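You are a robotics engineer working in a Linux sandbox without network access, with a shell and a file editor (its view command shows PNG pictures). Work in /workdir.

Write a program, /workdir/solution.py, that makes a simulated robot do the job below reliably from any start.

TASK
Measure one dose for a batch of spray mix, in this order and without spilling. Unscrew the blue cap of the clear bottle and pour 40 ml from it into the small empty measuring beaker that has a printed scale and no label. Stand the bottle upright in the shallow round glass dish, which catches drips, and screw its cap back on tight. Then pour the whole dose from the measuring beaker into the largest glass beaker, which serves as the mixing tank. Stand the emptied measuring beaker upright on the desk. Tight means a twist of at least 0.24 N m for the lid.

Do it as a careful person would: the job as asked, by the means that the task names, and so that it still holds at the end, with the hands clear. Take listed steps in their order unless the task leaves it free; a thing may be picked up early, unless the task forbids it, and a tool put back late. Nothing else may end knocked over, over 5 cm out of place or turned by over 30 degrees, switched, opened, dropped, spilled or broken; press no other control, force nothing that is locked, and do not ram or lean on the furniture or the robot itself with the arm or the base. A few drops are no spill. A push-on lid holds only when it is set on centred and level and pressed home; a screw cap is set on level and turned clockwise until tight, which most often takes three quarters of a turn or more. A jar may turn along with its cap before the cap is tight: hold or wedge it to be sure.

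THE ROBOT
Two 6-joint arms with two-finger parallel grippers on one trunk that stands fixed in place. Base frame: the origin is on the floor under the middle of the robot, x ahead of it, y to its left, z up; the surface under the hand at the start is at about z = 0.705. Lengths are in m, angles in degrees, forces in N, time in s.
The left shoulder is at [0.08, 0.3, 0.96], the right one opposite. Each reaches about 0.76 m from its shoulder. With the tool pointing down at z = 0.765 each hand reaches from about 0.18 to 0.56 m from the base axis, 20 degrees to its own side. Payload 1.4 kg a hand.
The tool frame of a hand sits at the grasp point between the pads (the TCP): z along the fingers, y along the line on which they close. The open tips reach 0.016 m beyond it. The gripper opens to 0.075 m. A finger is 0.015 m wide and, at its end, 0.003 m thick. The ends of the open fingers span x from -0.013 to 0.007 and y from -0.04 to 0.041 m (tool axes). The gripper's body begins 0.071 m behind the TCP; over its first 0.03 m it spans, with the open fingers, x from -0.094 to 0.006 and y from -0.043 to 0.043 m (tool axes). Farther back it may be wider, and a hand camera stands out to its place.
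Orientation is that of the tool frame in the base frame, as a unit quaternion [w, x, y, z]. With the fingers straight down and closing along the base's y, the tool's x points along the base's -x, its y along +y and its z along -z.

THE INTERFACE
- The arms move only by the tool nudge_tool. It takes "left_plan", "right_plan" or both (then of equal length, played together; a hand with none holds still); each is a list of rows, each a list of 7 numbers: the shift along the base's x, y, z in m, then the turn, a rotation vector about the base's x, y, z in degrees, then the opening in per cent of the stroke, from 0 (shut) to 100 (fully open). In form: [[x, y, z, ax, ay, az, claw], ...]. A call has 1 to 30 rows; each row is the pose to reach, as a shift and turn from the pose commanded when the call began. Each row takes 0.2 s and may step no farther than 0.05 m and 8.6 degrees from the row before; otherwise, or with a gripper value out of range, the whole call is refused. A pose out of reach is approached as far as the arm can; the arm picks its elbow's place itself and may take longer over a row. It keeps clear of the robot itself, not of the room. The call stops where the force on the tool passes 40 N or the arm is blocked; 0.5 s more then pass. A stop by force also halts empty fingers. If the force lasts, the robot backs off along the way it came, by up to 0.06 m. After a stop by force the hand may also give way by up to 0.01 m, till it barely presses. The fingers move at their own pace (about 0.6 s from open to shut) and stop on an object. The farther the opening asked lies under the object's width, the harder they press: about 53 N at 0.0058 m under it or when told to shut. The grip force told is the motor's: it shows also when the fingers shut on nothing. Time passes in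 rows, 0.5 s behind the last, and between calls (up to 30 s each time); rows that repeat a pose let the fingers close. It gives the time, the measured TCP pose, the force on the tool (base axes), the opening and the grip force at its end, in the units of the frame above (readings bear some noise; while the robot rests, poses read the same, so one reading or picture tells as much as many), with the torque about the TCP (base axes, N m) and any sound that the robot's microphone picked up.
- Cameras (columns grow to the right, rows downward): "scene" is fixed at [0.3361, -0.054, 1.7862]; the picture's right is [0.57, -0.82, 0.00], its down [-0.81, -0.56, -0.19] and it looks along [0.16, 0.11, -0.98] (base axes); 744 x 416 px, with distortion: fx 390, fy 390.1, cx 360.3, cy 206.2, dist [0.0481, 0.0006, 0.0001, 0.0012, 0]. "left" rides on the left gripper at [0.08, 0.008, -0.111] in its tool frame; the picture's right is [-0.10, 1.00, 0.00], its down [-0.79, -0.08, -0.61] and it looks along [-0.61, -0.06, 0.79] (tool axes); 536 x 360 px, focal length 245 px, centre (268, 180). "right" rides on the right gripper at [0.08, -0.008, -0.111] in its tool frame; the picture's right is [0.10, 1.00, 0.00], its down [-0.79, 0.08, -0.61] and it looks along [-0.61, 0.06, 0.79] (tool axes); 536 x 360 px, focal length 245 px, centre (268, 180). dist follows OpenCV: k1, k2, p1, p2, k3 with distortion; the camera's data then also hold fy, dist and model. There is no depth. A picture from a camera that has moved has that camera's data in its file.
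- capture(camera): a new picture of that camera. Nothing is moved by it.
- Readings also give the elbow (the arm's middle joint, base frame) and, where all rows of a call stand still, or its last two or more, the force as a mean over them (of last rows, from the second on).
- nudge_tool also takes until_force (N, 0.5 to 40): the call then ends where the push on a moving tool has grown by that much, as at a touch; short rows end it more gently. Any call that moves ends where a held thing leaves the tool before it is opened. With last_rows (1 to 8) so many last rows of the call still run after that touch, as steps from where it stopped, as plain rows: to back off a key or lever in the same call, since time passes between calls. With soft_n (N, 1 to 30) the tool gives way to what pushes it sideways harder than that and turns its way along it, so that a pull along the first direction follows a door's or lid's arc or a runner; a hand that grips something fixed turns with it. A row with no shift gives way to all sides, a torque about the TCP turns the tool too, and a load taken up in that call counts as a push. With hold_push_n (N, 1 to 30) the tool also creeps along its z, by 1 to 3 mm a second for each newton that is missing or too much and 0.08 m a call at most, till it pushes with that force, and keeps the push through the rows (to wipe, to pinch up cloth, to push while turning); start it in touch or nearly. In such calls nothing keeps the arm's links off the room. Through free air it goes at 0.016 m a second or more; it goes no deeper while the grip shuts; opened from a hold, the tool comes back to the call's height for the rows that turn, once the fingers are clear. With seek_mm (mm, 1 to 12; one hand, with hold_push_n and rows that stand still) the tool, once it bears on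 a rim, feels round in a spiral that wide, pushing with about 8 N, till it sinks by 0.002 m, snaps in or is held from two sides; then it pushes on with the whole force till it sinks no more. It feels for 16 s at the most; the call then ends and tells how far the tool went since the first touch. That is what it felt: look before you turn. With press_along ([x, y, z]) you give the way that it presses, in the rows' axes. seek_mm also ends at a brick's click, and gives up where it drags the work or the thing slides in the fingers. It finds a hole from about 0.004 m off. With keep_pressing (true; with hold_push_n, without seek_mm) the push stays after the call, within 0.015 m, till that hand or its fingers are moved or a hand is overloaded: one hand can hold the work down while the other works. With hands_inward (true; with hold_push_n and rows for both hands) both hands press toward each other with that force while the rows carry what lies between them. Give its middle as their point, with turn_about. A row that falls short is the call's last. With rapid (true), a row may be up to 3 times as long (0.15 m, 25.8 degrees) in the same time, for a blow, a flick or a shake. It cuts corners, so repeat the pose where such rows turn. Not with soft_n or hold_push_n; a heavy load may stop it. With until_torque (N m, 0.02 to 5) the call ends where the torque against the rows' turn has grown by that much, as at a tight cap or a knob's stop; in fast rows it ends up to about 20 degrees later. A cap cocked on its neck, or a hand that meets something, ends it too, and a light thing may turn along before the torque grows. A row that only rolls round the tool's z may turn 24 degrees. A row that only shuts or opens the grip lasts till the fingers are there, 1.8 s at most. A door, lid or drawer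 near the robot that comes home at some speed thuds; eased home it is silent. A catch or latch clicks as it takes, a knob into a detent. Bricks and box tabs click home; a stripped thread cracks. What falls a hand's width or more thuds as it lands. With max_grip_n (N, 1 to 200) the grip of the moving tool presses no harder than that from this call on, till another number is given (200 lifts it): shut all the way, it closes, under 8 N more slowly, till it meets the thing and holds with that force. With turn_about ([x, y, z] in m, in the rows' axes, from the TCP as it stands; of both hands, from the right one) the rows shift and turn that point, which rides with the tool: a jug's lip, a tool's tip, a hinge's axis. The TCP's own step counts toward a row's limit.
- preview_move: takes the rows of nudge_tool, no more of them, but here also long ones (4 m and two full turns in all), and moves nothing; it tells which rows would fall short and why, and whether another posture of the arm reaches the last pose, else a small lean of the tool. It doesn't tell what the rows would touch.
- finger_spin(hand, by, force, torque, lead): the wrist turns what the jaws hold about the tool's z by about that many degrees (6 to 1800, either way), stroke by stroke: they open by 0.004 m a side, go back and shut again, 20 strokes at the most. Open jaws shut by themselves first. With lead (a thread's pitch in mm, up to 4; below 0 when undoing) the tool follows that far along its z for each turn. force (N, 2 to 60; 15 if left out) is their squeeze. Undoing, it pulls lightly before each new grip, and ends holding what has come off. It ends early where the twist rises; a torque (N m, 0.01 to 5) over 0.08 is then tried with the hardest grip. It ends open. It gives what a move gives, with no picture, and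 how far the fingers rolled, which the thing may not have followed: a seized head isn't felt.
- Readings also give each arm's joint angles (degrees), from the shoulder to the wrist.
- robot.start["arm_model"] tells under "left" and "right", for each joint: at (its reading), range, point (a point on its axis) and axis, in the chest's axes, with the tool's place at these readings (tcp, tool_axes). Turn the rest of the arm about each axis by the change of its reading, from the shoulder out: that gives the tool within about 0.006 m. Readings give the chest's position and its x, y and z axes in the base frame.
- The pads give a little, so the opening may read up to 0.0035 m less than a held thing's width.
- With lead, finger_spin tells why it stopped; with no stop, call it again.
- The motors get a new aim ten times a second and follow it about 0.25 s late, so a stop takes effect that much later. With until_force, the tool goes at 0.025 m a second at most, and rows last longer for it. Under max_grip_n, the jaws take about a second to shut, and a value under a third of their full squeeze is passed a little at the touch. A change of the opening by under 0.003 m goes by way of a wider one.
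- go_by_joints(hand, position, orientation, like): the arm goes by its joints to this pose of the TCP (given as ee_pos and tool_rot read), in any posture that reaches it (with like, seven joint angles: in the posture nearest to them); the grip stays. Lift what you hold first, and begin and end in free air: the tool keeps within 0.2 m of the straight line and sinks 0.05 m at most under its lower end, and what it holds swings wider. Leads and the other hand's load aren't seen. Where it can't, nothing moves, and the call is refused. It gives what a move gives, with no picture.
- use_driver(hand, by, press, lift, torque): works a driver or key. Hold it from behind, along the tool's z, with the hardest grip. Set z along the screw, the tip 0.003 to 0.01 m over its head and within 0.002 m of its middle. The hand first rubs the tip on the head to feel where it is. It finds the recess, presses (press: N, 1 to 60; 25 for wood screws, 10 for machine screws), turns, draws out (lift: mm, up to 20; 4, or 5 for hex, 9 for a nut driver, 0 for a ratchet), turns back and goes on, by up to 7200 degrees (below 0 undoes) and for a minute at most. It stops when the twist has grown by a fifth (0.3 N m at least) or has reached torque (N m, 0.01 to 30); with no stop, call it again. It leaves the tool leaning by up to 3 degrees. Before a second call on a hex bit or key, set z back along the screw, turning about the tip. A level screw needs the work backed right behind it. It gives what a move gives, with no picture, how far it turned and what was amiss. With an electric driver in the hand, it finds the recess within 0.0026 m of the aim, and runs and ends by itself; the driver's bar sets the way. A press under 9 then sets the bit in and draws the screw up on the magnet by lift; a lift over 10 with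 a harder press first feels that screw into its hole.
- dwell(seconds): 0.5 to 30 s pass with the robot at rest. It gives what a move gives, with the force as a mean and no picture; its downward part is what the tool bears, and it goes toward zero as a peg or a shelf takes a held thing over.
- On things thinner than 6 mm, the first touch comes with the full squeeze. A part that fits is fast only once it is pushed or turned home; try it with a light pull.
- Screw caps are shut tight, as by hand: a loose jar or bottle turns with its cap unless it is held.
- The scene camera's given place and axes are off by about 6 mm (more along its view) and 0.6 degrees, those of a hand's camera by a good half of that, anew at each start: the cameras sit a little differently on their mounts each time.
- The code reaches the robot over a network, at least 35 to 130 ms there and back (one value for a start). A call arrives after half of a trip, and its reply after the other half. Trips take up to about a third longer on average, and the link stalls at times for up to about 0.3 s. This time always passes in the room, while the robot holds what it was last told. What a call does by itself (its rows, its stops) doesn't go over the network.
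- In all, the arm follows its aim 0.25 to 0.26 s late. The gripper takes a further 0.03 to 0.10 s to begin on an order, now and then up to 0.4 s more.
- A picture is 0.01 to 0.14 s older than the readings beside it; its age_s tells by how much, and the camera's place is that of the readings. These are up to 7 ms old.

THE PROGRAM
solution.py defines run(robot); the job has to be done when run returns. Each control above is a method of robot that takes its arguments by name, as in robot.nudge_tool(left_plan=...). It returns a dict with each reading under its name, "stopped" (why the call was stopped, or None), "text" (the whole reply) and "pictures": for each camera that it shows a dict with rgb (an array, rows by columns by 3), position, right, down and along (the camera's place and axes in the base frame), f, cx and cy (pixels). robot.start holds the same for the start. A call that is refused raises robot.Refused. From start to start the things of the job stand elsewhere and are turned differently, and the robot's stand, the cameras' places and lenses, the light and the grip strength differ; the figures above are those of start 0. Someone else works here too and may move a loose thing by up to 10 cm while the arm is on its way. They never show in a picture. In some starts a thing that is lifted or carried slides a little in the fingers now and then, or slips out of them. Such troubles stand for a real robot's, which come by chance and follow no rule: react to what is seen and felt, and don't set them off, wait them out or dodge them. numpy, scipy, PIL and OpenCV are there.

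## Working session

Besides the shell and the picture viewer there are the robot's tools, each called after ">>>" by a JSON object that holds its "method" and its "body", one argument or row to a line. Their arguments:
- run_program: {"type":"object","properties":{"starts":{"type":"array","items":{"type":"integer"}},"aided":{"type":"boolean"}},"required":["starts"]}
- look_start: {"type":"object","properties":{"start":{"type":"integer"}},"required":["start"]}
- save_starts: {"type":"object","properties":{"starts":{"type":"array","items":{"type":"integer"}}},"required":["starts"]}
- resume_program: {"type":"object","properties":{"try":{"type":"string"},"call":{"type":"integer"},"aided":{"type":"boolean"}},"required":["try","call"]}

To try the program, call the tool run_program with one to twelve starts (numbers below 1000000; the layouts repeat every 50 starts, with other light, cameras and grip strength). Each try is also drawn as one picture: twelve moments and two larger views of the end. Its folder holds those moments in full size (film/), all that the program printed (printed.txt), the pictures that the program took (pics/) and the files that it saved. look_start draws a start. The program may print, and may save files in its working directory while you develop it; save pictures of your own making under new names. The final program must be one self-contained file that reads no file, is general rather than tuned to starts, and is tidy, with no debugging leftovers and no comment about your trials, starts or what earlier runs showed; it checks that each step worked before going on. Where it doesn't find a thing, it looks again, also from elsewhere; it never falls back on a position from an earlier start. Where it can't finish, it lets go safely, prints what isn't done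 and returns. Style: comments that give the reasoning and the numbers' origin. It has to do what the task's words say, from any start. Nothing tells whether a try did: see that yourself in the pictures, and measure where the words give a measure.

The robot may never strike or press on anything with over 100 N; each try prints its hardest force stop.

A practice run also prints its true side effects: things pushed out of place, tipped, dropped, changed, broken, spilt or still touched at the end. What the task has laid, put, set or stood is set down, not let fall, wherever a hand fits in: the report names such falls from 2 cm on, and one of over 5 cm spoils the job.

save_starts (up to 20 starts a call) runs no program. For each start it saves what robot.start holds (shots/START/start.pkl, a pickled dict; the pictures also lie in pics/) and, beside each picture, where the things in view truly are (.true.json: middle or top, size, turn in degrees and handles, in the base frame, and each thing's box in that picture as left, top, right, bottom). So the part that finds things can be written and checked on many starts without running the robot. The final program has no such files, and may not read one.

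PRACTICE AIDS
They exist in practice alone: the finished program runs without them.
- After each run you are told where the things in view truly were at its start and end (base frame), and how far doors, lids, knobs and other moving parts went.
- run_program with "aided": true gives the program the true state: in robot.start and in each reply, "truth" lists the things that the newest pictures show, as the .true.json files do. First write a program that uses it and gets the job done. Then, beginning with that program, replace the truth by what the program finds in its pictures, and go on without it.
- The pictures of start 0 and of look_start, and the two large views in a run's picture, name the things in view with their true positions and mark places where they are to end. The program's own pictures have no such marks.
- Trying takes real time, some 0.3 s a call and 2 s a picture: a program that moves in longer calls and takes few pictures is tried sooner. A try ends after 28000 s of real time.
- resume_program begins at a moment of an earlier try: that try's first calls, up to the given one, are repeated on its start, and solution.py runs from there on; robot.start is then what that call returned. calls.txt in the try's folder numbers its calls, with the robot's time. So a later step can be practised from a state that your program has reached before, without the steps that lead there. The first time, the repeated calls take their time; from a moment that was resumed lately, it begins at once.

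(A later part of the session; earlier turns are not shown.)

```bash
cd /workdir; cat src/p2_vision.py
```

```text
# ------------------------------------------------------------------------------------------------ vision

class View:
    """A picture with its camera."""

    def __init__(self, picture, position=None, axes=None):
        self.rgb = np.asarray(picture["rgb"]).astype(np.float32)
        self.position = np.array(picture["position"], float) if position is None else position
        self.axes = square_up([picture["right"], picture["down"], picture["along"]]) if axes is None else axes
        self.f = float(picture["f"])
        self.K = np.array([[self.f, 0, picture["cx"]], [0, picture.get("fy", self.f), picture["cy"]], [0, 0, 1.0]])
        self.dist = np.array(picture.get("dist", np.zeros(5)), float)

    def pixels(self, points):
        c = (np.asarray(points, float) - self.position) @ self.axes.T
        x, y = (c[..., k] / np.maximum(c[..., 2], 1e-3) for k in (0, 1))
        k1, k2, p1, p2, k3 = self.dist
        r2 = np.minimum(x * x + y * y, 4.0)
        grow = 1 + r2 * (k1 + r2 * (k2 + r2 * k3))
        x, y = x * grow + 2 * p1 * x * y + p2 * (r2 + 2 * x * x), y * grow + p1 * (r2 + 2 * y * y) + 2 * p2 * x * y
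        return np.stack([x * self.K[0, 0] + self.K[0, 2], y * self.K[1, 1] + self.K[1, 2]], -1) - 0.5

    def ray(self, pixel):
        x, y = cv2.undistortPoints(np.array([[pixel]], float) + 0.5, self.K, self.dist)[0, 0]
        return unit(np.array([x, y, 1.0]) @ self.axes)

    def at_height(self, pixel, z):
        ray = self.ray(pixel)
        return self.position + ray * (z - self.position[2]) / min(ray[2], -1e-3)

    def scale(self, point):
        """Pixels per metre at this point."""
        return self.f / max((point - self.position) @ self.axes[2], 0.03)

    def behind(self, centre, axis, radius, half_height):
        """A mask of what a cylinder covers in the picture, with two pixels to spare."""
        corners = self.pixels(np.vstack([circle(centre + z * axis, axis, radius) for z in (-half_height, half_height)]))
        mask = cv2.fillConvexPoly(np.zeros(self.rgb.shape[:2], np.uint8), cv2.convexHull(np.round(corners).astype(np.int32)), 1)
        return cv2.dilate(mask, np.ones((5, 5))) > 0

    def circle(self, centre, axis, radius, count=48):
        """The pixels of a circle and their outward normals."""
        px = self.pixels(circle(centre, axis, radius, count))
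        return px, outward(px)


def outward(loop):
    """The outward normals of a closed loop of pixels."""
    along = np.roll(loop, -1, 0) - np.roll(loop, 1, 0)
    normal = np.c_[along[:, 1], -along[:, 0]] / (np.linalg.norm(along, axis=1, keepdims=True) + 1e-9)
    return normal * np.sign(((loop - loop.mean(0)) * normal).sum())


def square_up(axes):
    u, _, vt = np.linalg.svd(np.array(axes, float))
    return u @ vt


def sample(image, px):
    return map_coordinates(image, [px[..., 1], px[..., 0]], order=1)


def grid(reach, step):
    return np.mgrid[-reach:reach + step / 2:step, -reach:reach + step / 2:step].reshape(2, -1).T


def leaning(angles):
    """The upright direction, turned about x and y."""
    return from_rotvec([angles[0], angles[1], 0]) @ UP


# The hand cameras as given: place and axes in the tool frame, and the lens.
CAMERA_PLACE = {hand: np.array([0.08, -0.008 * side, -0.111]) for hand, side in SIDE.items()}
CAMERA_AXES = {hand: square_up([(0.098 * side, 0.995, 0), (-0.787, 0.078 * side, -0.612), (-0.609, 0.060 * side, 0.791)])
               for hand, side in SIDE.items()}
HAND_FOCAL, HAND_CENTRE = 244.7, np.array([268.0, 180.0])
# The two open finger tips in the right hand's picture: where they lie, and their outlines from there (pixels).
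TIP_PIXELS = np.array([(200.0, 147.0), (334.0, 157.0)])
TIP_OUTLINES = np.array([
    [(-27.3, 26), (-15.7, 14), (-6.3, 3), (-3.8, 0), (-1.8, -3.3), (2.2, -3.3), (3.9, 0), (4.7, 12), (3.4, 26)],
    [(-7.7, 26), (-7.4, 14), (-4.7, 3), (-3.8, 0), (-2.0, -3.3), (1.9, -3.3), (3.9, 0), (9.6, 8), (22.8, 26)]])
TIP_MIDDLE, TIP_SPAN = np.array([0.0052, 0.0, 0.0118]), 0.078


def camera_place(hand, pictures):
    """Where the camera really sits on the tool, from where it sees its own open finger tips.

    Pictures with different backgrounds are summed, as only the dark fingers stay put in them.
    """
    slopes = []
    for picture in pictures:
        grey = np.log(np.asarray(picture["rgb"], np.float32).max(2) + 12)
        slopes.append(np.gradient(cv2.GaussianBlur(grey[:, ::-1] if hand == "left" else grey, (0, 0), 0.8)))
    tips = []
    for corners, tip in zip(TIP_OUTLINES, TIP_PIXELS):
        sides = [(a, b - a, np.ceil(np.linalg.norm(b - a))) for a, b in zip(corners[:-1], corners[1:])]
        points = np.array([a + d * t / n for a, d, n in sides for t in np.arange(0.5, n)])
        normals = np.array([unit(np.array([d[1], -d[0]])) for _, d, n in sides for _ in range(int(n))])
        for reach, step in ((24, 1.0), (1, 0.1)):
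            tries = tip + grid(reach, step)
            at = tries[:, None] + points
            rise = np.array([sample(gx, at) * normals[:, 0] + sample(gy, at) * normals[:, 1] for gy, gx in slopes])
            tip = tries[np.tanh(rise / 0.25).sum((0, 2)).argmax()]
        tips.append(tip + 0.5 - HAND_CENTRE)
    tips = np.array(tips[::-1]) * [-1, 1] if hand == "left" else np.array(tips)
    rays = np.c_[tips / HAND_FOCAL, [1, 1]] @ CAMERA_AXES[hand]
    rays /= np.hypot(rays[:, 0], rays[:, 2])[:, None]
    seen = rays * TIP_SPAN / (rays[1, 1] - rays[0, 1])
    if np.linalg.norm((seen[1] - seen[0])[[0, 2]]) > 0.002:  # not a mirrored pair, so not the fingers
        return CAMERA_PLACE[hand]
    return TIP_MIDDLE - seen.mean(0)


def in_plain_view(hand, p, R, points):
    """Whether the hand's camera shows these points well inside its picture and beside its half-shut fingers."""
    c = ((points - p) @ R - CAMERA_PLACE[hand]) @ CAMERA_AXES[hand].T
    u, v = HAND_FOCAL * c[:, :2].T / np.maximum(c[:, 2], 1e-3)
    beside_fingers = (v < -50) | (np.abs(u) > 55 + 0.85 * (v + 32))
    return bool(np.all((np.abs(u) < 240) & (np.abs(v) < 155) & beside_fingers))


# Clear glass shows only as lines: a beaker's rim is bluer than what lies behind it, the edges of the dish
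# are dark (from close by, the inner one is a faint band), and a wall or a liquid's surface is a step to
# darker. The sizes are those of the glassware as these lines show it: circles as (radius, height, look),
# the wall as (radius, from, to), and the foot's radius.
BLUE_LINE, DARK_LINE, DARK_BAND, STEP = range(4)
OUTLINES = {
    "beaker": dict(circles=[(0.0260, 0.0705, BLUE_LINE)], wall=(0.0250, 0.008, 0.062), foot=0.0232),
    "beaker with dose": dict(circles=[(0.0260, 0.0705, BLUE_LINE), (0.0234, 0.0235, STEP)], wall=(0.0250, 0.008, 0.062), foot=0.0232),
    "tank": dict(circles=[(0.0465, 0.1240, BLUE_LINE)], wall=(0.0450, 0.008, 0.115), foot=0.0442),
    "dish": dict(circles=[(0.0355, 0.0020, DARK_BAND), (0.0432, 0.0135, DARK_LINE)]),
    "dish from above": dict(circles=[(0.0355, 0.0020, DARK_LINE)]),
    "bottle": dict(circles=[(0.0330, 0.072, STEP), (0.0312, 0.039, STEP)]),
}


def outline(view, name, foot, axis=UP):
    """Pixels, outward normals and looks of the lines that a glass thing shows to this camera."""
    shape = OUTLINES[name]
    to_camera = view.position - foot
    front = to_camera - (to_camera @ axis) * axis
    span = np.linalg.norm(front)
    front, side = unit(front), np.cross(axis, unit(front))
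    parts = []

    def add(angles, radius, heights, look, upright=False):
        out = np.cos(angles)[:, None] * front + np.sin(angles)[:, None] * side
        points = foot + radius * out + np.multiply.outer(heights + 0 * angles, axis)
        parts.append((points, axis + 0 * out if upright else np.cross(axis, out), out, np.full(len(angles), look)))
    for radius, height, look in shape["circles"]:
        add(np.linspace(0, 2 * np.pi, 56, endpoint=False), radius, height, look)
    if "wall" in shape and span > 1.5 * shape["wall"][0]:
        radius, low, high = shape["wall"]
        count = int(np.clip(40 * span / np.linalg.norm(to_camera), 2, 20))  # the steeper the view, the shorter
        for sign in (-1, 1):
            add(np.full(count, sign * np.arccos(radius / span)), radius, np.linspace(low, high, count), STEP, True)
        add(np.linspace(-1.1, 1.1, 22), shape["foot"], 0.0008, STEP)
    points, tangents, outs, looks = (np.concatenate(part) for part in zip(*parts))
    px = view.pixels(points)
    along = view.pixels(points + 1e-4 * tangents) - px
    normal = np.c_[along[:, 1], -along[:, 0]] / (np.linalg.norm(along, axis=1, keepdims=True) + 1e-12)
    normal *= np.where(((view.pixels(points + 1e-4 * outs) - px) * normal).sum(1) < 0, -1, 1)[:, None]
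    return px, normal, looks


def tint(rgb):
    """How blue each pixel is, whatever its brightness."""
    log = np.log(rgb + 12)
    return log[..., 2] - 0.5 * (log[..., 0] + log[..., 1])


class Lines:
    """Finds glassware by how strongly a picture shows each of its lines, from -1 to 1."""
    PAD = 140

    def __init__(self, view, hidden=False):
        self.shown = np.ones(view.rgb.shape[:2], np.float32) * np.logical_not(hidden)

        def slope(image, dx, dy):
            return cv2.Sobel(image, cv2.CV_32F, dx, dy, ksize=1 if 2 in (dx, dy) else 3) * self.shown

        def bend(image):
            return [slope(image, 2, 0), slope(image, 1, 1) / 4, slope(image, 0, 2)]
        # Logarithms make it independent of the light; each divisor is the contrast of a faint line of its kind.
        red, blue = (cv2.GaussianBlur(np.log(view.rgb[..., k] + 12), (0, 0), 0.9) for k in (0, 2))
        bluish = cv2.GaussianBlur(tint(view.rgb), (0, 0), 1.1)
        self.fields = {BLUE_LINE: bend(-bluish / 0.008), DARK_LINE: bend(blue / 0.06),
                       DARK_BAND: bend(cv2.GaussianBlur(blue, (0, 0), 1.3) / 0.01),
                       STEP: [slope(red, 1, 0) / 0.16, slope(red, 0, 1) / 0.16]}
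        self.view, self.maps = view, {}

    @staticmethod
    def response(look, field, nx, ny):
        """Contrast across the expected line counts, contrast along it speaks for something else."""
        if look == STEP:
            across, along = field[0] * nx + field[1] * ny, field[0] * ny - field[1] * nx
        else:
            across = field[0] * nx * nx + 2 * field[1] * nx * ny + field[2] * ny * ny
            along = field[0] + field[2] - across
        return across / (1 + np.abs(across) + np.abs(along) * (2 if look in (BLUE_LINE, STEP) else 4))

    def score(self, name, foot, axis=UP):
        px, normal, looks = outline(self.view, name, foot, axis)
        total = 0.0
        for look in np.unique(looks):
            field = [sample(image, px[looks == look]) for image in self.fields[look]]
            total += self.response(look, field, *normal[looks == look].T).sum()
        return total / max(sample(self.shown, px).sum(), 0.6 * len(px))  # a part may be out of sight, but not most

    def best_shift(self, name, foot, reach):
        """The best score as the outline is shifted by up to reach pixels, and the foot and axis that go with it."""
        view = self.view
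        px, normal, looks = outline(view, name, foot)
        height, width = view.rgb.shape[:2]
        total = np.zeros((2 * reach + 1,) * 2, np.float32)
        ways = np.round(np.arctan2(normal[:, 1], normal[:, 0]) * 8 / np.pi).astype(int) % np.where(looks == STEP, 16, 8)
        for (u, v), way, look in zip(np.round(px).astype(int).tolist(), ways.tolist(), looks.tolist()):
            if -reach < u < width + reach and -reach < v < height + reach:
                if (way, look) not in self.maps:
                    nx, ny = toward(22.5 * way)[:2].astype(np.float32)
                    self.maps[way, look] = np.pad(self.response(look, self.fields[look], nx, ny), self.PAD)
                u, v = u + self.PAD - reach, v + self.PAD - reach
                total += self.maps[way, look][v:v + 2 * reach + 1, u:u + 2 * reach + 1]
        v, u = np.unravel_index(total.argmax(), total.shape)
        # A shift in the picture is a turn about the camera, which leans the thing as well.
        rim = foot + UP * OUTLINES[name]["circles"][0][1]
        about = swing(rim - view.position, view.ray(view.pixels(rim) + [u - reach, v - reach]))
        return total[v, u] / len(px), view.position + about @ (foot - view.position), about @ UP

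    def search(self, name, places, reach):
        """Scores, feet and axes within reach pixels of the places, the best first."""
        return sorted((self.best_shift(name, foot, reach) for foot in places), key=lambda fit: -fit[0])

    def refine(self, name, foot, axis):
        """Score, foot and axis of the best fit nearby. The dish is too low to show its axis."""
        height = OUTLINES[name]["circles"][0][1]
        rim, lean = foot + height * axis, np.degrees([-axis[1], axis[0]])
        sight = rim - self.view.position
        across = unit(np.cross(sight, [0.3, 0.2, 0.93]))
        # Each unknown moves the outline by about a pixel.
        basis = np.array([across, np.cross(unit(sight), across), sight / 0.05]) / self.view.scale(rim)

        def pose(v):
            axis = leaning(lean + 2 * v[3:] if len(v) > 3 else lean)
            return rim + v[:3] @ basis - height * axis, axis
        v = np.zeros(3 if name == "dish" else 5)
        for step in (1.5, 0.6):
            options = dict(initial_simplex=np.vstack([v, v + step * np.eye(len(v))]), xatol=0.05, fatol=5e-4)
            v = minimize(lambda w: 0.0012 * (w[3:] ** 2).sum() - self.score(name, *pose(w)), v,
                         method="Nelder-Mead", options=options).x
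        return (self.score(name, *pose(v)), *pose(v))

    def find(self, name, near, radius):
        """The best fit within the radius, for a hand's camera: it may look 10 degrees (45 pixels) off its reading."""
        places = [near + [x, y, 0] for x, y in grid(radius + 0.015, 0.015) if np.hypot(x, y) < radius + 0.02]
        fits = []
        for _, foot, axis in self.search(name, places, 45):
            if len(fits) < 8 and all(np.linalg.norm(foot - other) > 0.003 or angle_between(axis, lean) > 3 for other, lean in fits):
                fits.append((foot, axis))
        return max((self.refine(name, *fit) for fit in fits), key=lambda fit: fit[0])

    def from_above(self, name, places):
        """The feet of all that looks like the thing to the scene camera within 25 mm of the places, the likeliest first."""
        look, least = ("dish from above", 0.42) if name == "dish" else (name, 0.22)
        height, view = OUTLINES[look]["circles"][0][1], self.view
        fits = self.search(look, places, int(np.ceil(0.025 * view.scale(np.array([0.45, 0.0, DESK])))))
        return [view.at_height(view.pixels(foot + height * axis), DESK + height) - height * UP
                for score, foot, axis in fits if score > least]

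    def bottle_axis(self, neck):
        """The direction from the bottle's foot to its neck, which shows how far the camera's reading leans."""
        def value(angles):
            return self.score("bottle", neck - RING_HEIGHT * leaning(angles), leaning(angles)) - 0.0003 * (angles @ angles)
        angles = np.zeros(2)
        for reach, step in ((7, 1.0), (0.75, 0.25)):
            angles = max(angles + grid(reach, step), key=value)
        return leaning(angles)


def front_edge(view):
    """Where the desk's pale top gives way to the brown floor and the dark robot, in the scene camera's picture."""
    xs = np.arange(0.15, 0.45, 0.005)
    strip = np.stack(np.broadcast_arrays(xs[:, None], np.linspace(-0.25, 0.15, 41), DESK), -1)
    pale = np.median(sample(view.rgb[..., 2], view.pixels(strip)), axis=1)
    return xs[1 + np.argmax(pale[2:] - pale[:-2])]


# The bottle's neck bears a thin blue ring, by which it is aimed at. Heights are from the bottle's foot.
RING_RADIUS, RING_OUTSIDE, RING_HEIGHT = 0.0152, 0.0168, 0.1165
MOUTH_RADIUS, MOUTH_HEIGHT = 0.013, 0.133
CAP_RADIUS = 0.017
CAP_TIGHT, CAP_LOOSE = 0.0115, 0.0155  # the cap's middle over the ring, screwed home and just resting
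CAP_ALONE = [(0.016, 0.008), (CAP_RADIUS, 0.007), (CAP_RADIUS, -0.008)]  # radius and height from its middle
CAP_WITH_RING = CAP_ALONE + [(0.0165, -0.0125)]


def blueness(rgb):
    return (rgb[..., 2] - np.maximum(rgb[..., 0], rgb[..., 1])) / (rgb[..., 2] + 25.0)


def blue_excess(rgb):
    return rgb[..., 2] - 0.5 * (rgb[..., 0] + rgb[..., 1])


def falling_edge(steps, share):
    """Where along the steps each row of shares first falls from 1 to 0."""
    return steps[0] + (steps[1] - steps[0]) * (np.minimum.accumulate(share, 1).sum(1) - 0.5)


def outside_hull(corners, points):
    """How far each point lies outside the convex hull of the corners."""
    hull = corners[cv2.convexHull(corners.astype(np.float32), returnPoints=False)[:, 0]]
    edge = np.roll(hull, -1, 0) - hull
    normal = np.c_[edge[:, 1], -edge[:, 0]] / (np.linalg.norm(edge, axis=1, keepdims=True) + 1e-9)
    normal *= -np.sign(((hull.mean(0) - hull) * normal).sum())
    return (points @ normal.T - (hull * normal).sum(1)).max(1)


def blue_blobs(view, z):
    """The places of round blue patches that have the cap's size if they lie at this height, the likeliest first."""
    mask = cv2.morphologyEx((blueness(view.rgb) > 0.25).astype(np.uint8), cv2.MORPH_OPEN, np.ones((5, 5)))
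    _, _, stats, middles = cv2.connectedComponentsWithStats(mask)
    blobs = []
    for (_, _, width, height, area), middle in zip(stats[1:], middles[1:]):
        place = view.at_height(middle, z)
        size = np.sqrt(area / np.pi) / view.scale(place) / CAP_RADIUS
        if 0.65 < size < 1.6 and area > 0.45 * max(width, height) ** 2:
            blobs.append((abs(np.log(size)), place))
    return [place for _, place in sorted(blobs, key=lambda blob: blob[0])]


def cap_edge(view, blob, margin):
    """Points on the convex outline of a blue patch and of blue within margin pixels of it, to a part of a pixel."""
    close = cv2.distanceTransform((~blob).astype(np.uint8), cv2.DIST_L2, 3) < margin
    mask = ((blueness(view.rgb) > 0.25) & close).astype(np.uint8)
    contours = cv2.findContours(mask, cv2.RETR_EXTERNAL, cv2.CHAIN_APPROX_NONE)[0]
    edge = np.vstack([contour[:, 0] for contour in contours if len(contour) > 15]).astype(float)
    edge = edge[outside_hull(edge, edge) > -1.2]
    normal = np.array([outside_hull(edge, edge + d) - outside_hull(edge, edge - d) for d in 3 * np.eye(2)]).T
    normal /= np.linalg.norm(normal, axis=1, keepdims=True) + 1e-9
    steps = np.arange(-2.0, 3.6, 0.25)
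    profile = sample(blue_excess(view.rgb), edge[:, None] + steps[:, None] * normal[:, None])
    inner, outer = profile[:, :5].max(1), profile[:, -3:].mean(1)
    share = np.clip((profile - outer[:, None]) / np.maximum(inner - outer, 1)[:, None], 0, 1)
    offset = steps[0] + 0.25 * (np.maximum.accumulate(share[:, ::-1], 1).sum(1) - 0.5)
    inside = np.all((edge > 4) & (edge < np.array(mask.shape[::-1]) - 5), axis=1)
    return (edge + offset[:, None] * normal)[inside & (inner - outer > 15)]


def fit_cap(view, near, radius, shape, axis=UP):
    """The middle of the cap if it shows within the radius, from its outline; its size gives its range."""
    mask = cv2.morphologyEx((blueness(view.rgb) > 0.25).astype(np.uint8), cv2.MORPH_OPEN, np.ones((5, 5)))
    _, labels, stats, middles = cv2.connectedComponentsWithStats(mask)
    fits = []
    for label in np.flatnonzero(stats[1:, 4] > 150) + 1:
        size = np.sqrt(stats[label, 4] / np.pi)
        ray = view.ray(middles[label])
        middle = view.position + ray * view.f * CAP_RADIUS / size / (ray @ view.axes[2])
        if apart(middle, near) > radius + 0.05 or abs(middle[2] - near[2]) > 0.06:
            continue
        edge = cap_edge(view, labels == label, 0.45 * size if shape is CAP_WITH_RING else 2)
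        if len(edge) < 30:
            continue

        def miss(centre):
            return outside_hull(view.pixels(np.vstack([circle(centre + z * axis, axis, r) for r, z in shape])), edge)
        for slack in (3.0, 0.7):
            middle = least_squares(miss, middle, loss="cauchy", f_scale=slack, x_scale=0.001).x
        error = np.median(np.abs(miss(middle)))
        if error < 0.03 * size and apart(middle, near) < radius and abs(middle[2] - near[2]) < 0.03:
            fits.append((error / size, middle))
    return min(fits, key=lambda fit: fit[0])[1] if fits else None


def cap_from_side(view, near, radius, axis=UP):
    """The middle of the cap if it shows within the radius, by its sides and lower edge: its top mirrors the room."""
    disc = cv2.getStructuringElement(cv2.MORPH_ELLIPSE, (int(0.5 * CAP_RADIUS * view.scale(near)) | 1,) * 2)
    mask = cv2.morphologyEx((blueness(view.rgb) > 0.25).astype(np.uint8), cv2.MORPH_OPEN, disc)  # drops thin rings
    _, _, stats, middles = cv2.connectedComponentsWithStats(mask)
    excess, fits = blue_excess(view.rgb), []
    for width, pixel in zip(stats[1:, 2], middles[1:]):
        ray = view.ray(pixel)
        start = view.position + ray * view.f * 2 * CAP_RADIUS / width / (ray @ view.axes[2])
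        if np.linalg.norm(start - near) > radius + 0.03:
            continue
        front, edge = unit(flat(-ray)), np.arccos(CAP_RADIUS / apart(start, view.position))
        angles = edge * np.r_[-np.ones(12), np.linspace(-0.8, 0.8, 16), np.ones(12)]
        heights = np.r_[np.linspace(0.004, -0.006, 12), np.full(16, -0.008), np.linspace(-0.006, 0.004, 12)]
        spokes = np.outer(np.cos(angles), front) + np.outer(np.sin(angles), np.cross(UP, front))
        body, outs = CAP_RADIUS * spokes + np.outer(heights, UP), np.where(heights[:, None] < -0.007, -UP, spokes)

        def shown(v, swell=0.0):
            return view.pixels(v[:3] + (body + swell * outs) @ (turn(front, v[3]) @ swing(UP, axis)).T)
        pose = np.r_[start, 0.0]
        for reach in (8, 6, 4, 3.5, 3.5):
            px, steps = shown(pose), np.linspace(-reach, reach, 29)
            normal = np.array([unit(v) for v in shown(pose, 0.001) - px])
            profile = sample(excess, px[:, None] + steps[:, None] * normal[:, None])
            inner, outer = np.median(profile[:, :7], axis=1), profile[:, 7:].min(1)
            share = np.clip(2 * (profile - outer[:, None]) / np.maximum(inner - outer, 1)[:, None] - 0.5, 0, 1)
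            share[:, :4] = 1
            offset, seen = falling_edge(steps, share), (inner - outer > 15) & (outer < 0.6 * inner)

            def miss(v):
                return np.r_[(((shown(v) - px) * normal).sum(1) - offset) * seen, (v[:3] - start) / 0.02, v[3] / 12]
            fit = least_squares(miss, pose, loss="cauchy", f_scale=0.2 * reach, x_scale=[0.001, 0.001, 0.001, 1])
            pose = fit.x
        share = np.mean(seen & (np.abs(fit.fun[:-4]) < 1.0))
        if share > 0.6 and np.linalg.norm(pose[:3] - near) < radius:
            fits.append((share, pose[:3]))
    return max(fits, key=lambda fit: fit[0])[1] if fits else None


def fit_ring(view, near, radius, axis=UP, cap=None):
    """Middle and axis of the neck's ring within the radius, or None twice.

    Under a cap, given as its middle and axis, only the ring's near side counts.
    """
    excess = blue_excess(view.rgb)
    blue = np.clip(excess, 0, None) * (blueness(view.rgb) > 0.08)
    scale = view.scale(near)
    width = max(3.5, 0.0032 * scale)
    spokes = circle(np.zeros(3), axis, 1.0)
    shown = spokes @ unit(flat(view.position - near)) > (-2 if cap is None else -0.3)
    if cap is not None:
        blue[view.behind(*cap, CAP_RADIUS, 0.008)] = 0
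    # A thin line, unlike the cap or the label, is bluer than what lies on both sides of it.
    px, normal = (part[shown] for part in view.circle(near, axis, RING_RADIUS))
    smooth = cv2.GaussianBlur(blue, (0, 0), 0.25 * width)
    shifts = grid(int(radius * scale), max(1, int(0.35 * width)))
    line = [sample(smooth, shifts[:, None] + px + k * width * normal) for k in (-1, 0, 1)]
    shift = shifts[np.tanh((line[1] - np.maximum(line[0], line[2])).clip(0) / 15).sum(1).argmax()]
    pose = np.r_[view.position + view.ray(view.pixels(near) + shift) * np.linalg.norm(near - view.position), 0.0, 0.0]
    across = unit(np.cross(axis, near - view.position))

    def tilt(v):
        """It is left free, so that only the ring's width tells its range."""
        return from_rotvec(v[3] * across + v[4] * np.cross(across, axis))

    def outer_edge(v):
        low, high = (view.pixels(v[:3] + (RING_OUTSIDE * spokes + z * axis) @ tilt(v).T) for z in (-0.0008, 0.0008))
        out = outward(low + high)
        return (low + high) / 2 + out * np.abs(((high - low) / 2 * out).sum(1))[:, None], out
    steps = np.linspace(-1.1 * width, 0.9 * width, 25)
    for _ in range(6):
        px, normal = outer_edge(pose)
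        profile, masked = (sample(image, px[:, None] + steps[:, None] * normal[:, None]) for image in (excess, blue))
        top = masked.argmax(1)
        outer = profile[:, -3:].mean(1)
        contrast = profile[np.arange(len(px)), top] - outer
        seen = shown & (masked.max(1) > 14) & (masked[:, -1] < 0.5 * masked.max(1)) & (contrast > 14)
        if seen.sum() < 12:
            return None, None
        share = np.clip((profile - outer[:, None]) / np.maximum(contrast, 1)[:, None], 0, 1)
        share[np.arange(len(steps)) < top[:, None]] = 1
        target = px + normal * falling_edge(steps, share)[:, None]

        def miss(v):
            return np.r_[((outer_edge(v)[0] - target) * normal).sum(1)[seen], (v[:3] - pose[:3]) / 0.01, v[3:] / 12]
        fit = least_squares(miss, pose, loss="cauchy", f_scale=0.115 * width, x_scale=[0.001, 0.001, 0.001, 1, 1])
        pose = fit.x
    share = np.sum(np.abs(fit.fun[:-5]) < 0.25 * width) / shown.sum()
    if share < 0.45 or np.linalg.norm(pose[:3] - near) > radius + 0.01:
        return None, None
    return pose[:3], tilt(pose) @ axis


def snap(image, px, normal, ridge):
    """Moves points along their normals onto the nearest ridge or rise of the image; gives them with weights."""
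    steps = np.arange(-2.0, 2.1, 0.25)

    def at(offset):
        return sample(image, px[:, None] + (steps + offset)[:, None] * normal[:, None])
    strength = at(0) - 0.5 * (at(2.5) + at(-2.5)) if ridge else at(1) - at(-1)
    peak = strength.max(1)
    if ridge:  # it must stand over both sides, by more than the grain
        trust = ((at(0) - np.maximum(at(3), at(-3)))[np.arange(len(px)), strength.argmax(1)] - 0.004) / 0.015
    else:
        trust = peak / max(np.percentile(peak, 70), 1e-6)
    weight = np.clip(strength - 0.6 * peak[:, None], 1e-9, None)
    found = (strength[:, 0] < peak) & (strength[:, -1] < peak)
    return px + normal * (weight @ steps / weight.sum(1))[:, None], normal, np.clip(trust, 0, 1) * found


class Gauge:
    """Reads the measuring beaker in one picture, by how deep the liquid's surface lies under the rim."""
    RIM_RADIUS, RIM_HEIGHT = OUTLINES["beaker"]["circles"][0][:2]
    SURFACE_RADIUS = 0.0234
    # The beaker's inside: its depth, and its bore of 47.3 mm. The printed marks do not agree with that bore.
    EMPTY_DEPTH, ML_PER_M = 0.0691, 1760.0

    def __init__(self, view, rim, axis):
        self.view = view
        self.pose = np.r_[rim, np.degrees([-axis[1], axis[0]])]
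        bluish = cv2.GaussianBlur(tint(view.rgb), (0, 0), 0.7)
        for _ in range(3):
            self.rim_edge = snap(bluish, *self.rim_circle(self.pose), ridge=True)
            self.pose = self.fit(self.pose)
        self.rim, self.axis = self.pose[:3], leaning(self.pose[3:])
        self.faintness = min(0.4, 1 - self.rim_edge[2].mean())  # against the desk's sheen, the rim hardly stands out
        # The liquid is faintly green: it takes more of the red than glass or a shadow does.
        self.red = cv2.GaussianBlur(np.log((view.rgb[..., 0] + 12) / (view.rgb[..., 1] + 12)), (0, 0), 0.7)

    def rim_circle(self, pose):
        return self.view.circle(pose[:3], leaning(pose[3:5]), self.RIM_RADIUS, 72)

    def surface_circle(self, pose):
        axis = leaning(pose[3:5])
        return self.view.circle(pose[:3] - pose[5] * axis, axis, pose[6], 72)

    def fit(self, start, surface_edge=None):
        """The rim's middle, the two angles of the axis and, given the surface's edge, its depth and radius."""
        def miss(pose):
            pairs = [(self.rim_circle(pose)[0], self.rim_edge)]
            if surface_edge is not None:
                pairs.append((self.surface_circle(pose)[0], surface_edge))
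            across = [((px - target) * normal).sum(1) * trust for px, (target, normal, trust) in pairs]
            return np.concatenate(across + [(pose[:3] - start[:3]) / 0.005, 0.3 * (pose[3:5] - start[3:5])])
        units = [0.001, 0.001, 0.001, 1, 1, 0.001, 0.001]
        return least_squares(miss, start, loss="soft_l1", f_scale=0.25, x_scale=units[:len(start)]).x

    def volume(self):
        """In ml; None where no calm surface shows, whose edge would be a clear step nearly all the way round."""
        sight = unit(flat(self.rim - self.view.position))[:2]
        poses = [np.r_[self.rim, self.pose[3:] + roll * sight, depth, self.SURFACE_RADIUS]
                 for depth in np.arange(0.015, 0.07, 0.0005) for roll in range(-2, 3)]
        px, normal = (np.array(part) for part in zip(*map(self.surface_circle, poses)))
        steps = np.tanh((sample(self.red, px + 1.8 * normal) - sample(self.red, px - 1.5 * normal)) / 0.03).mean(1)
        self.clearness = steps.max()
        if steps.max() < 0.45:
            return None
        pose = poses[steps.argmax()]
        for _ in range(3):
            pose = self.fit(pose, snap(self.red, *self.surface_circle(pose), ridge=False))
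        self.fitted = pose
        # Of a faint rim only the upper edge shows, up to 1.3 mm over the middle of its bead.
        return (self.EMPTY_DEPTH - pose[5] + 0.0032 * self.faintness) * self.ML_PER_M
```

```bash
cd /workdir; cat src/p3_motion.py src/p3b_dose.py
```

```text
# ------------------------------------------------------------------------------------------------ motion

class Trouble(Exception):
    """A step did not work; it may be tried again."""


def blend(a, b, share):
    return a[0] + share * (b[0] - a[0]), from_rotvec(share * rotvec(b[1] @ a[1].T)) @ a[1]


def strides(a, b, step, angle):
    """How many steps of this length or angle lie between two poses."""
    return max(np.linalg.norm(b[0] - a[0]) / step, np.linalg.norm(rotvec(b[1] @ a[1].T)) / angle, 1e-6)


def paced(path, step, angle):
    """One pose for each row along a path; the first and last rows are short, so that nothing sloshes or swings."""
    marks = np.cumsum([0] + [strides(a, b, step, angle) for a, b in zip(path, path[1:])])
    lengths = np.ones(int(np.ceil(marks[-1])) + (marks[-1] > 2))
    lengths[[0, -1]] = 0.5
    poses = []
    for mark in np.cumsum(lengths) * marks[-1] / lengths.sum():
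        k = min(np.searchsorted(marks, mark), len(path) - 1)
        poses.append(blend(path[k - 1], path[k], (mark - marks[k - 1]) / (marks[k] - marks[k - 1])))
    return poses


def raised(pose, height):
    return pose[0] + height * UP, pose[1]


# Each thing as a stack of cylinders (radius, height of the top), and its width where it is gripped.
STACKS = {"bottle": [(0.033, 0.085), (0.025, 0.105), (0.018, 0.137)], "beaker": [(0.028, 0.072)],
          "tank": [(0.048, 0.125)], "dish": [(0.044, 0.014)], "cap": [(0.017, 0.016)]}
WIDTHS = {"bottle": 0.066, "beaker": 0.055, "cap": 0.034}
NOTHING = np.array([[9.0, 9.0, 9.0, 0.0]])  # a ball out of everyone's way


class Held:
    """A thing in the fingers: the middle of its foot and its axis, in the tool frame."""

    def __init__(self, name, pose, foot):
        self.name, self.heading, self.upright = name, azimuth_of(pose[1][:, 2]), pose[1]
        self.foot, self.axis = (foot - pose[0]) @ pose[1], UP @ pose[1]
        balls, low = [], 0.0
        for radius, top in STACKS[name]:
            for height in np.linspace(low + 0.008, top - 0.008, int((top - low) / 0.025) + 1):
                balls += [(*point, 0.008) for point in circle(self.foot + height * self.axis, self.axis, radius - 0.007, 8)]
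            low = top
        self.balls = np.array(balls)

    def standing(self, foot, heading):
        """The tool pose in which it is upright with its foot there."""
        R = turn(UP, heading - self.heading) @ swing(self.upright @ self.axis, UP) @ self.upright
        return foot - R @ self.foot, R

    def pouring(self, lip, heading, azimuth, tilt, height, radius):
        """The tool pose in which it is tipped toward the azimuth, with the lowest point of its mouth at the lip."""
        p, R = self.standing(-height * UP - radius * toward(azimuth), heading)
        tip = turn(toward(azimuth + 90), tilt)
        return lip + tip @ p, tip @ R


class Arm:
    """One arm. Its soft joints trail their command, so each move is given from where the hand is read to be."""

    def __init__(self, robot, hand, readings):
        self.robot, self.hand, self.readings = robot, hand, readings
        self.camera = CAMERA_PLACE[hand]
        self.plumb = np.eye(3)  # from the tool's frame as read to the true one, as far as a picture has shown it
        self.claw = 100.0
        self.held = None
        self.aim = self.pose

    @property
    def pose(self):
        w, x, y, z = self.readings[self.hand + "_tool_rot"]
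        return np.array(self.readings[self.hand + "_ee_pos"]), Rotation.from_quat([x, y, z, w]).as_matrix() @ self.plumb

    @property
    def heading(self):
        return azimuth_of(self.pose[1][:, 2])

    @property
    def opening(self):
        return self.readings[self.hand + "_opening"]

    def held_point(self, height=0.0):
        """Where the point of the held thing's axis at this height over its foot is."""
        p, R = self.pose
        return p + R @ (self.held.foot + height * self.held.axis)

    def view(self, picture):
        p, R = self.pose
        return View(picture, p + R @ self.camera, CAMERA_AXES[self.hand] @ R.T)

    def look(self):
        return self.view(self.robot.capture(camera=self.hand)["pictures"][self.hand])

    def set_plumb(self, axis, point):
        """Takes an axis that was seen for truly upright; gives where a point seen with it then lies."""
        p, R = self.pose
        fix = swing(axis, UP)
        self.use_plumb(self.plumb @ R.T @ fix @ R)
        return p + fix @ (point - p)

    def use_plumb(self, plumb):
        self.plumb, self.aim = plumb, (self.aim[0], self.aim[1] @ self.plumb.T @ plumb)

    def rows(self, poses, start):
        return [[*map(float, p - start[0]), *map(float, rotvec(R @ start[1].T)), float(self.claw)] for p, R in poses]

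    def book(self, reply, start, end):
        """Notes a call's outcome; tells whether it was stopped."""
        before = self.held and self.held_point()
        self.readings.update(reply)
        cut_short = reply["stopped"] or "out of reach" in reply["text"]
        self.aim = self.pose if cut_short else (self.aim[0] + end[0] - start[0], end[1] @ start[1].T @ self.aim[1])
        if self.held and self.opening < WIDTHS[self.held.name] - 0.008:
            slipped, self.held = Slipped(self, (before + self.held_point()) / 2), None
            raise slipped
        return bool(reply["stopped"])

    def play(self, poses, start=None, may_stop=False, **options):
        """One row for each pose, reckoned from where the hand is or from start; tells whether they were stopped."""
        start = start or self.pose
        for first in range(0, len(poses), 30):
            part = poses[first:first + 30]
            reply = self.robot.nudge_tool(**{self.hand + "_plan": self.rows(part, start)}, **options)
            stopped = self.book(reply, start, part[-1])
            if "hold_push_n" in options:
                self.aim = self.pose
            if stopped and not may_stop:
                raise Trouble(f"the {self.hand} arm was stopped: {reply['stopped']}")
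            if stopped:
                return True
            start = part[-1]
        return False

    def follow(self, path, step=0.04, angle=8.0, **options):
        return self.play(paced([self.pose] + path, step, angle), **options)

    def shift(self, by, step=0.015):
        p, R = self.pose
        self.follow([(p + by, R)], step)

    def press(self, depth, turned=np.eye(3)):
        """Commands the hand slowly downward; gives by how much it stays behind."""
        p, R = self.pose
        self.follow([(p - depth * UP, turned @ R)], 0.004, 2.5)
        return depth - (p[2] - self.pose[0][2])

    def settle(self, pose, within=0.002, tries=3, step=0.02):
        """Goes to a pose, and makes up for what the joints then lack."""
        for _ in range(tries):
            if strides(self.pose, pose, within, 500 * within) < 1:
                break
            self.follow([pose], step, 6.0)

    def wait(self, seconds):
        """The call itself adds half a second."""
        self.play([self.pose] * max(1, round((seconds - 0.5) / 0.2)))

    def relax(self, sag):
        """Commands the pose that the hand is in, so that it neither presses nor springs when it lets go."""
        p, R = self.pose
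        self.follow([(p + np.clip(p - self.aim[0], -0.02, 0.02) + sag * UP, R @ self.aim[1].T @ R)], 0.02)

    def open(self, claw=100.0):
        self.held, self.claw = None, claw
        self.play([self.pose])

    def shut_on(self, name, foot, **options):
        """The pads give, so the opening may read up to 0.0035 less than the thing's width."""
        self.claw = 0.0
        self.play([self.pose], **options)
        if not -0.006 < self.opening - WIDTHS[name] < 0.004:
            width = self.opening
            self.open()
            raise Trouble(f"the {self.hand} hand shut to {width:.3f} m, not on the {name}")
        p, R = self.pose
        self.held = Held(name, (p, R), foot - R[:, 1] * ((foot - p) @ R[:, 1]))  # the fingers centre it

    def lift(self, height):
        """The joints take up their friction and the load before the hand rises, so it needs a second go."""
        self.settle(raised(self.pose, height), 0.006, 2, 0.015)

    def lower_to_touch(self, expected):
        """Lowers the hand to about the expected height, on until it stays behind its command, and eases off."""
        p, R = self.pose
        self.settle((np.r_[p[:2], expected + 0.010], R), 0.003, 2, 0.012)
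        behind = 0.0
        for _ in range(9):
            z = self.pose[0][2]
            self.play([(np.r_[p[:2], z - 0.006], R)])
            moved = z - self.pose[0][2]
            behind = behind + 0.006 - moved if moved < 0.003 else 0.0
            if behind > (0.009 if z < expected + 0.008 else 0.02):
                self.shift((behind - 0.004) * UP)
                return
        raise Trouble(f"the {self.held.name} met nothing to stand on")


class Slipped(Trouble):
    def __init__(self, arm, near):
        super().__init__(f"the {arm.held.name} slipped out of the {arm.hand} hand")
        self.name, self.near = arm.held.name, near


class Desk:
    """What stands where, and how much room a pose of an arm has among it."""
    # Other lab things stand behind those of the job, none of the nearer ones higher than a small beaker.
    CLUTTER_TOP = DESK + 0.075
    # A tall cabinet stands right of the work, 0.3 m beyond the things and at least this far from the robot.
    WALL_Y = -0.62

    def __init__(self, arms):
        self.arms = arms
        self.feet = {}
        self.front, self.back, self.wall = 0.25, 0.55, self.WALL_Y

    def stack(self, name):
        return np.array([(*self.feet[name][:2], radius, DESK + top) for radius, top in STACKS[name]])

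    def posts(self, ignore=()):
        ignore = [*ignore, *(arm.held.name for arm in self.arms.values() if arm.held)]
        return np.vstack([(9.0, 9.0, 0.0, 0.0)] + [self.stack(name) for name in self.feet if name not in ignore])

    @staticmethod
    def balls(arm, pose, opening=None):
        """The arm's balls, or None out of reach, and the way that it has to spare; a joint's degree counts as 4 mm."""
        q = joints_for(arm.hand, *pose)
        if q is None:
            return None, -0.1
        balls = arm_balls(arm.hand, q, *pose, arm.opening if opening is None else opening)
        # A nearly straight arm magnifies its backlash, so what it could still stretch counts too.
        stretch = UPPER_ARM + FOREARM - abs(UPPER_ARM + FOREARM * np.exp(1j * np.radians(q[2] - FOREARM_BEND)))
        return balls, min(0.55 * stretch + 0.003, 0.004 * np.min([q - JOINT_LOW, JOINT_HIGH - q]))

    def other_arm(self, arm, poses=None):
        other = self.arms["left" if arm.hand == "right" else "right"]
        parts = [self.balls(other, pose)[0] for pose in poses or [other.pose]]
        parts += [placed(other.held.balls, *pose) for pose in poses or [other.pose] if other.held]
        return np.vstack([part for part in parts if part is not None] + [NOTHING])

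    def room(self, arm, poses, posts, other, opening=None, held=None, load_posts=None):
        """The least gap at any of the poses."""
        return min(self.gaps(arm, poses, posts, other, opening, held, load_posts))

    def gaps(self, arm, poses, posts, other, opening=None, held=None, load_posts=None):
        held = held or arm.held
        for pose in poses:
            balls, spare = self.balls(arm, pose, opening)
            if spare < 0:
                yield -0.1
                return
            x, y, z, r = balls.T
            gaps = [spare, gap_to_posts(balls, posts), gap_to_balls(balls, other),
                    (z - r).min() - DESK + 0.012,  # the desk's height is known better than any place on it
                    (y - r).min() - self.wall,
                    (np.maximum(self.back - x, z - self.CLUTTER_TOP) - r).min() + 0.01,
                    (np.max([x - 0.11, np.abs(y) - 0.42, z - 0.96], axis=0) - r).min()]  # the trunk and shoulders
            if held:
                load = placed(held.balls, *pose)
                gaps += [gap_to_posts(load, posts if load_posts is None else load_posts), gap_to_balls(load, other)]
            yield min(gaps)

    def route(self, arm, goal):
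        """The roomiest of the direct way and of detours over and around things. A vessel is kept upright."""
        start, posts, other = arm.pose, self.posts(), self.other_arm(arm)
        keep_upright = arm.held is not None and arm.held.name != "cap"

        def leg(a, b):
            shares = np.linspace(0, 1, int(strides(a, b, 0.025, 12.0)) + 2)[1:]
            ends = [joints_for(arm.hand, *pose) for pose in (a, b)]
            if keep_upright or ends[0] is None or ends[1] is None:
                return [blend(a, b, share) for share in shares]
            return [pose_for(arm.hand, ends[0] + share * (ends[1] - ends[0])) for share in shares]

        def path(stops):
            return [pose for a, b in zip([start] + stops, stops + [goal]) for pose in leg(a, b)]
        tight = [(end[0], 0.03 - max(self.room(arm, [end], posts, other), -0.01)) for end in (start, goal)]

        def room(stops):
            # Next to an end that is itself close to something, no more room can be asked for than it has.
            poses = path(stops)
            return min(gap + max(0.0, *(lack - 0.4 * np.linalg.norm(pose[0] - end) for end, lack in tight))
                       for pose, gap in zip(poses, self.gaps(arm, poses, posts, other)))
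        middle, options = blend(start, goal, 0.5), [(0.0, [])]
        for up in (0.04, 0.08, 0.13, 0.18):
            top = max(start[0][2], goal[0][2]) + up - 0.04
            options += [(0.002 + 0.02 * up, [raised(middle, up)]),
                        (0.003 + 0.02 * up, [raised(end, top - end[0][2]) for end in (start, goal)])]
        for azimuth, by, up in itertools.product(range(0, 360, 60), (0.07, 0.14), (0.0, 0.08)):
            options.append((0.003 + 0.03 * (by + up), [(middle[0] + by * toward(azimuth) + up * UP, middle[1])]))
        stops = roomiest(options, room, least=0.008)
        if stops is None:
            raise Trouble(f"the {arm.hand} hand has no clear way")
        return path(stops)

    def travel(self, arm, goal):
        """An open vessel goes at half the pace."""
        careful = arm.held is not None and arm.held.name != "cap"
        arm.follow(self.route(arm, goal), 0.025 if careful else 0.045, 8.0)


# -------------------------------------------------------------------------------------------------- dose

DOSE = 40.0


def bottle_tipped(held, rim, heading, azimuth, tilt):
    """The lip comes in and down as the bottle tips: to 16 mm over the rim and, as the stream leaps, 8 mm short of its middle."""
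    foot_clear = DESK + 0.04 + MOUTH_HEIGHT * np.cos(np.radians(tilt)) + 0.02 * np.sin(np.radians(tilt))
    z = max(rim[2] + 0.016 + 0.001 * max(0.0, 76 - tilt), foot_clear)
    lip = np.r_[rim[:2], z] - (0.008 + 0.064 * max(0.0, 1 - tilt / 72)) * toward(azimuth)
    return held.pouring(lip, heading, azimuth, tilt, MOUTH_HEIGHT, MOUTH_RADIUS)


def head(portion):
    """How many ml must stand over the lip for a portion to run out in two seconds; as at a weir, flow grows with them."""
    return 3.2 * portion ** 0.74


class Pour:
    """The bottle over the measuring beaker, watched by the left hand's camera, which stays where it is."""
    ML_PER_DEGREE = 8.0  # what comes to stand over the lip while the bottle lies about level
    DRY_TILT = 76.0  # the bottle is half full, so it gives nothing until it is nearly level
    WET_TILT = 90.0  # where it waits after a tilt that must have given something, whatever the readings' error

    def __init__(self, left, right, heading, azimuth, rim, seen, volume):
        self.left, self.right, self.heading, self.azimuth = left, right, heading, azimuth
        self.rim = rim  # where the right arm has it
        self.seen = seen  # where the left camera has it, and its axis
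        self.offset = None  # of the bottle's ring, from the right arm's readings to the left camera
        self.tilt, self.volume = 0.0, volume

    def pose(self, tilt):
        return bottle_tipped(self.right.held, self.rim, self.heading, self.azimuth, tilt)

    def tip_to(self, tilt, seconds=0.0):
        """The turn is reckoned from the last command, and the mouth's place is put right only while nothing flows,
        so that a tilt asked for twice is the same twice."""
        right, start = self.right, self.pose(self.tilt)
        lack = start[0] + start[1] @ (right.held.foot + MOUTH_HEIGHT * right.held.axis) - right.held_point(MOUTH_HEIGHT)
        if tilt <= max(self.tilt, self.DRY_TILT) and np.linalg.norm(lack) > 0.002:
            start = start[0] - lack, start[1]
        path = [self.pose(t) for t in np.linspace(self.tilt, tilt, int(abs(tilt - self.tilt) / 8) + 2)[1:]]
        poses, self.tilt = paced([start] + path, 0.02, 6.0), tilt
        right.play(poses + poses[-1:] * max(0, round((seconds - 0.5) / 0.2) - len(poses)), start)

    def watch(self):
        """The camera sees ring and rim together, which tells where the rim is for the right arm."""
        view, right = self.left.look(), self.right
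        rim, axis = self.seen
        score, foot, axis = Lines(view).refine("beaker", rim - Gauge.RIM_HEIGHT * axis, axis)
        if score < 0.25:
            raise Trouble("the measuring beaker is no longer where it was")
        gauge = Gauge(view, foot + Gauge.RIM_HEIGHT * axis, axis)
        self.seen = gauge.rim, gauge.axis
        ring = right.held_point(RING_HEIGHT)
        near = ring + (gauge.rim - self.rim if self.offset is None else self.offset)
        seen, _ = fit_ring(view, near, 0.035, right.pose[1] @ right.held.axis)
        if seen is not None:
            rim = ring + swing(gauge.axis, UP) @ (gauge.rim - seen)
            self.rim = rim if self.offset is None else (rim + self.rim) / 2
            self.offset = seen - ring
        return gauge, seen is not None

    def aim(self):
        self.tip_to(35)
        self.right.settle(self.pose(35), 0.004, 2)
        for tilt in (58, 66, self.DRY_TILT - 6):
            self.tip_to(tilt, 1.0)
            gauge, aimed = self.watch()
        if not aimed:
            raise Trouble("the left hand's camera does not find the bottle's neck over the beaker")
        return gauge

    def read(self, gauge):
        """Notes the volume and gives by how much it has grown. The first 6 ml do not cover the beaker's floor."""
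        reading = gauge.volume()
        if reading is None and self.volume > 0:
            self.tip_to(self.tilt, 2.0)
            reading = self.watch()[0].volume()
        if reading is None and (self.volume > 0 or self.tilt > self.WET_TILT):
            raise Trouble("the liquid's surface does not show")
        before, self.volume = self.volume, reading or 0.0
        return max(0.0, self.volume - before)

    def meter(self):
        """Pours in portions, as only a calm surface can be read; each portion tells how far to tip for the next."""
        self.read(self.aim())
        portion, tilt = 0.0, self.DRY_TILT
        while self.volume < DOSE - 1.0:
            wanted = min(14.0, 0.7 * (DOSE - self.volume) + 0.3)
            tilt += np.clip((portion + head(wanted) - head(portion)) / self.ML_PER_DEGREE, -1.5, 2.0)
            if tilt > 108:
                raise Trouble("the bottle gives no more")
            self.tip_to(tilt, 2.0)
            self.tip_to(tilt - 7, 3.0)
            portion = self.read(self.watch()[0])
```

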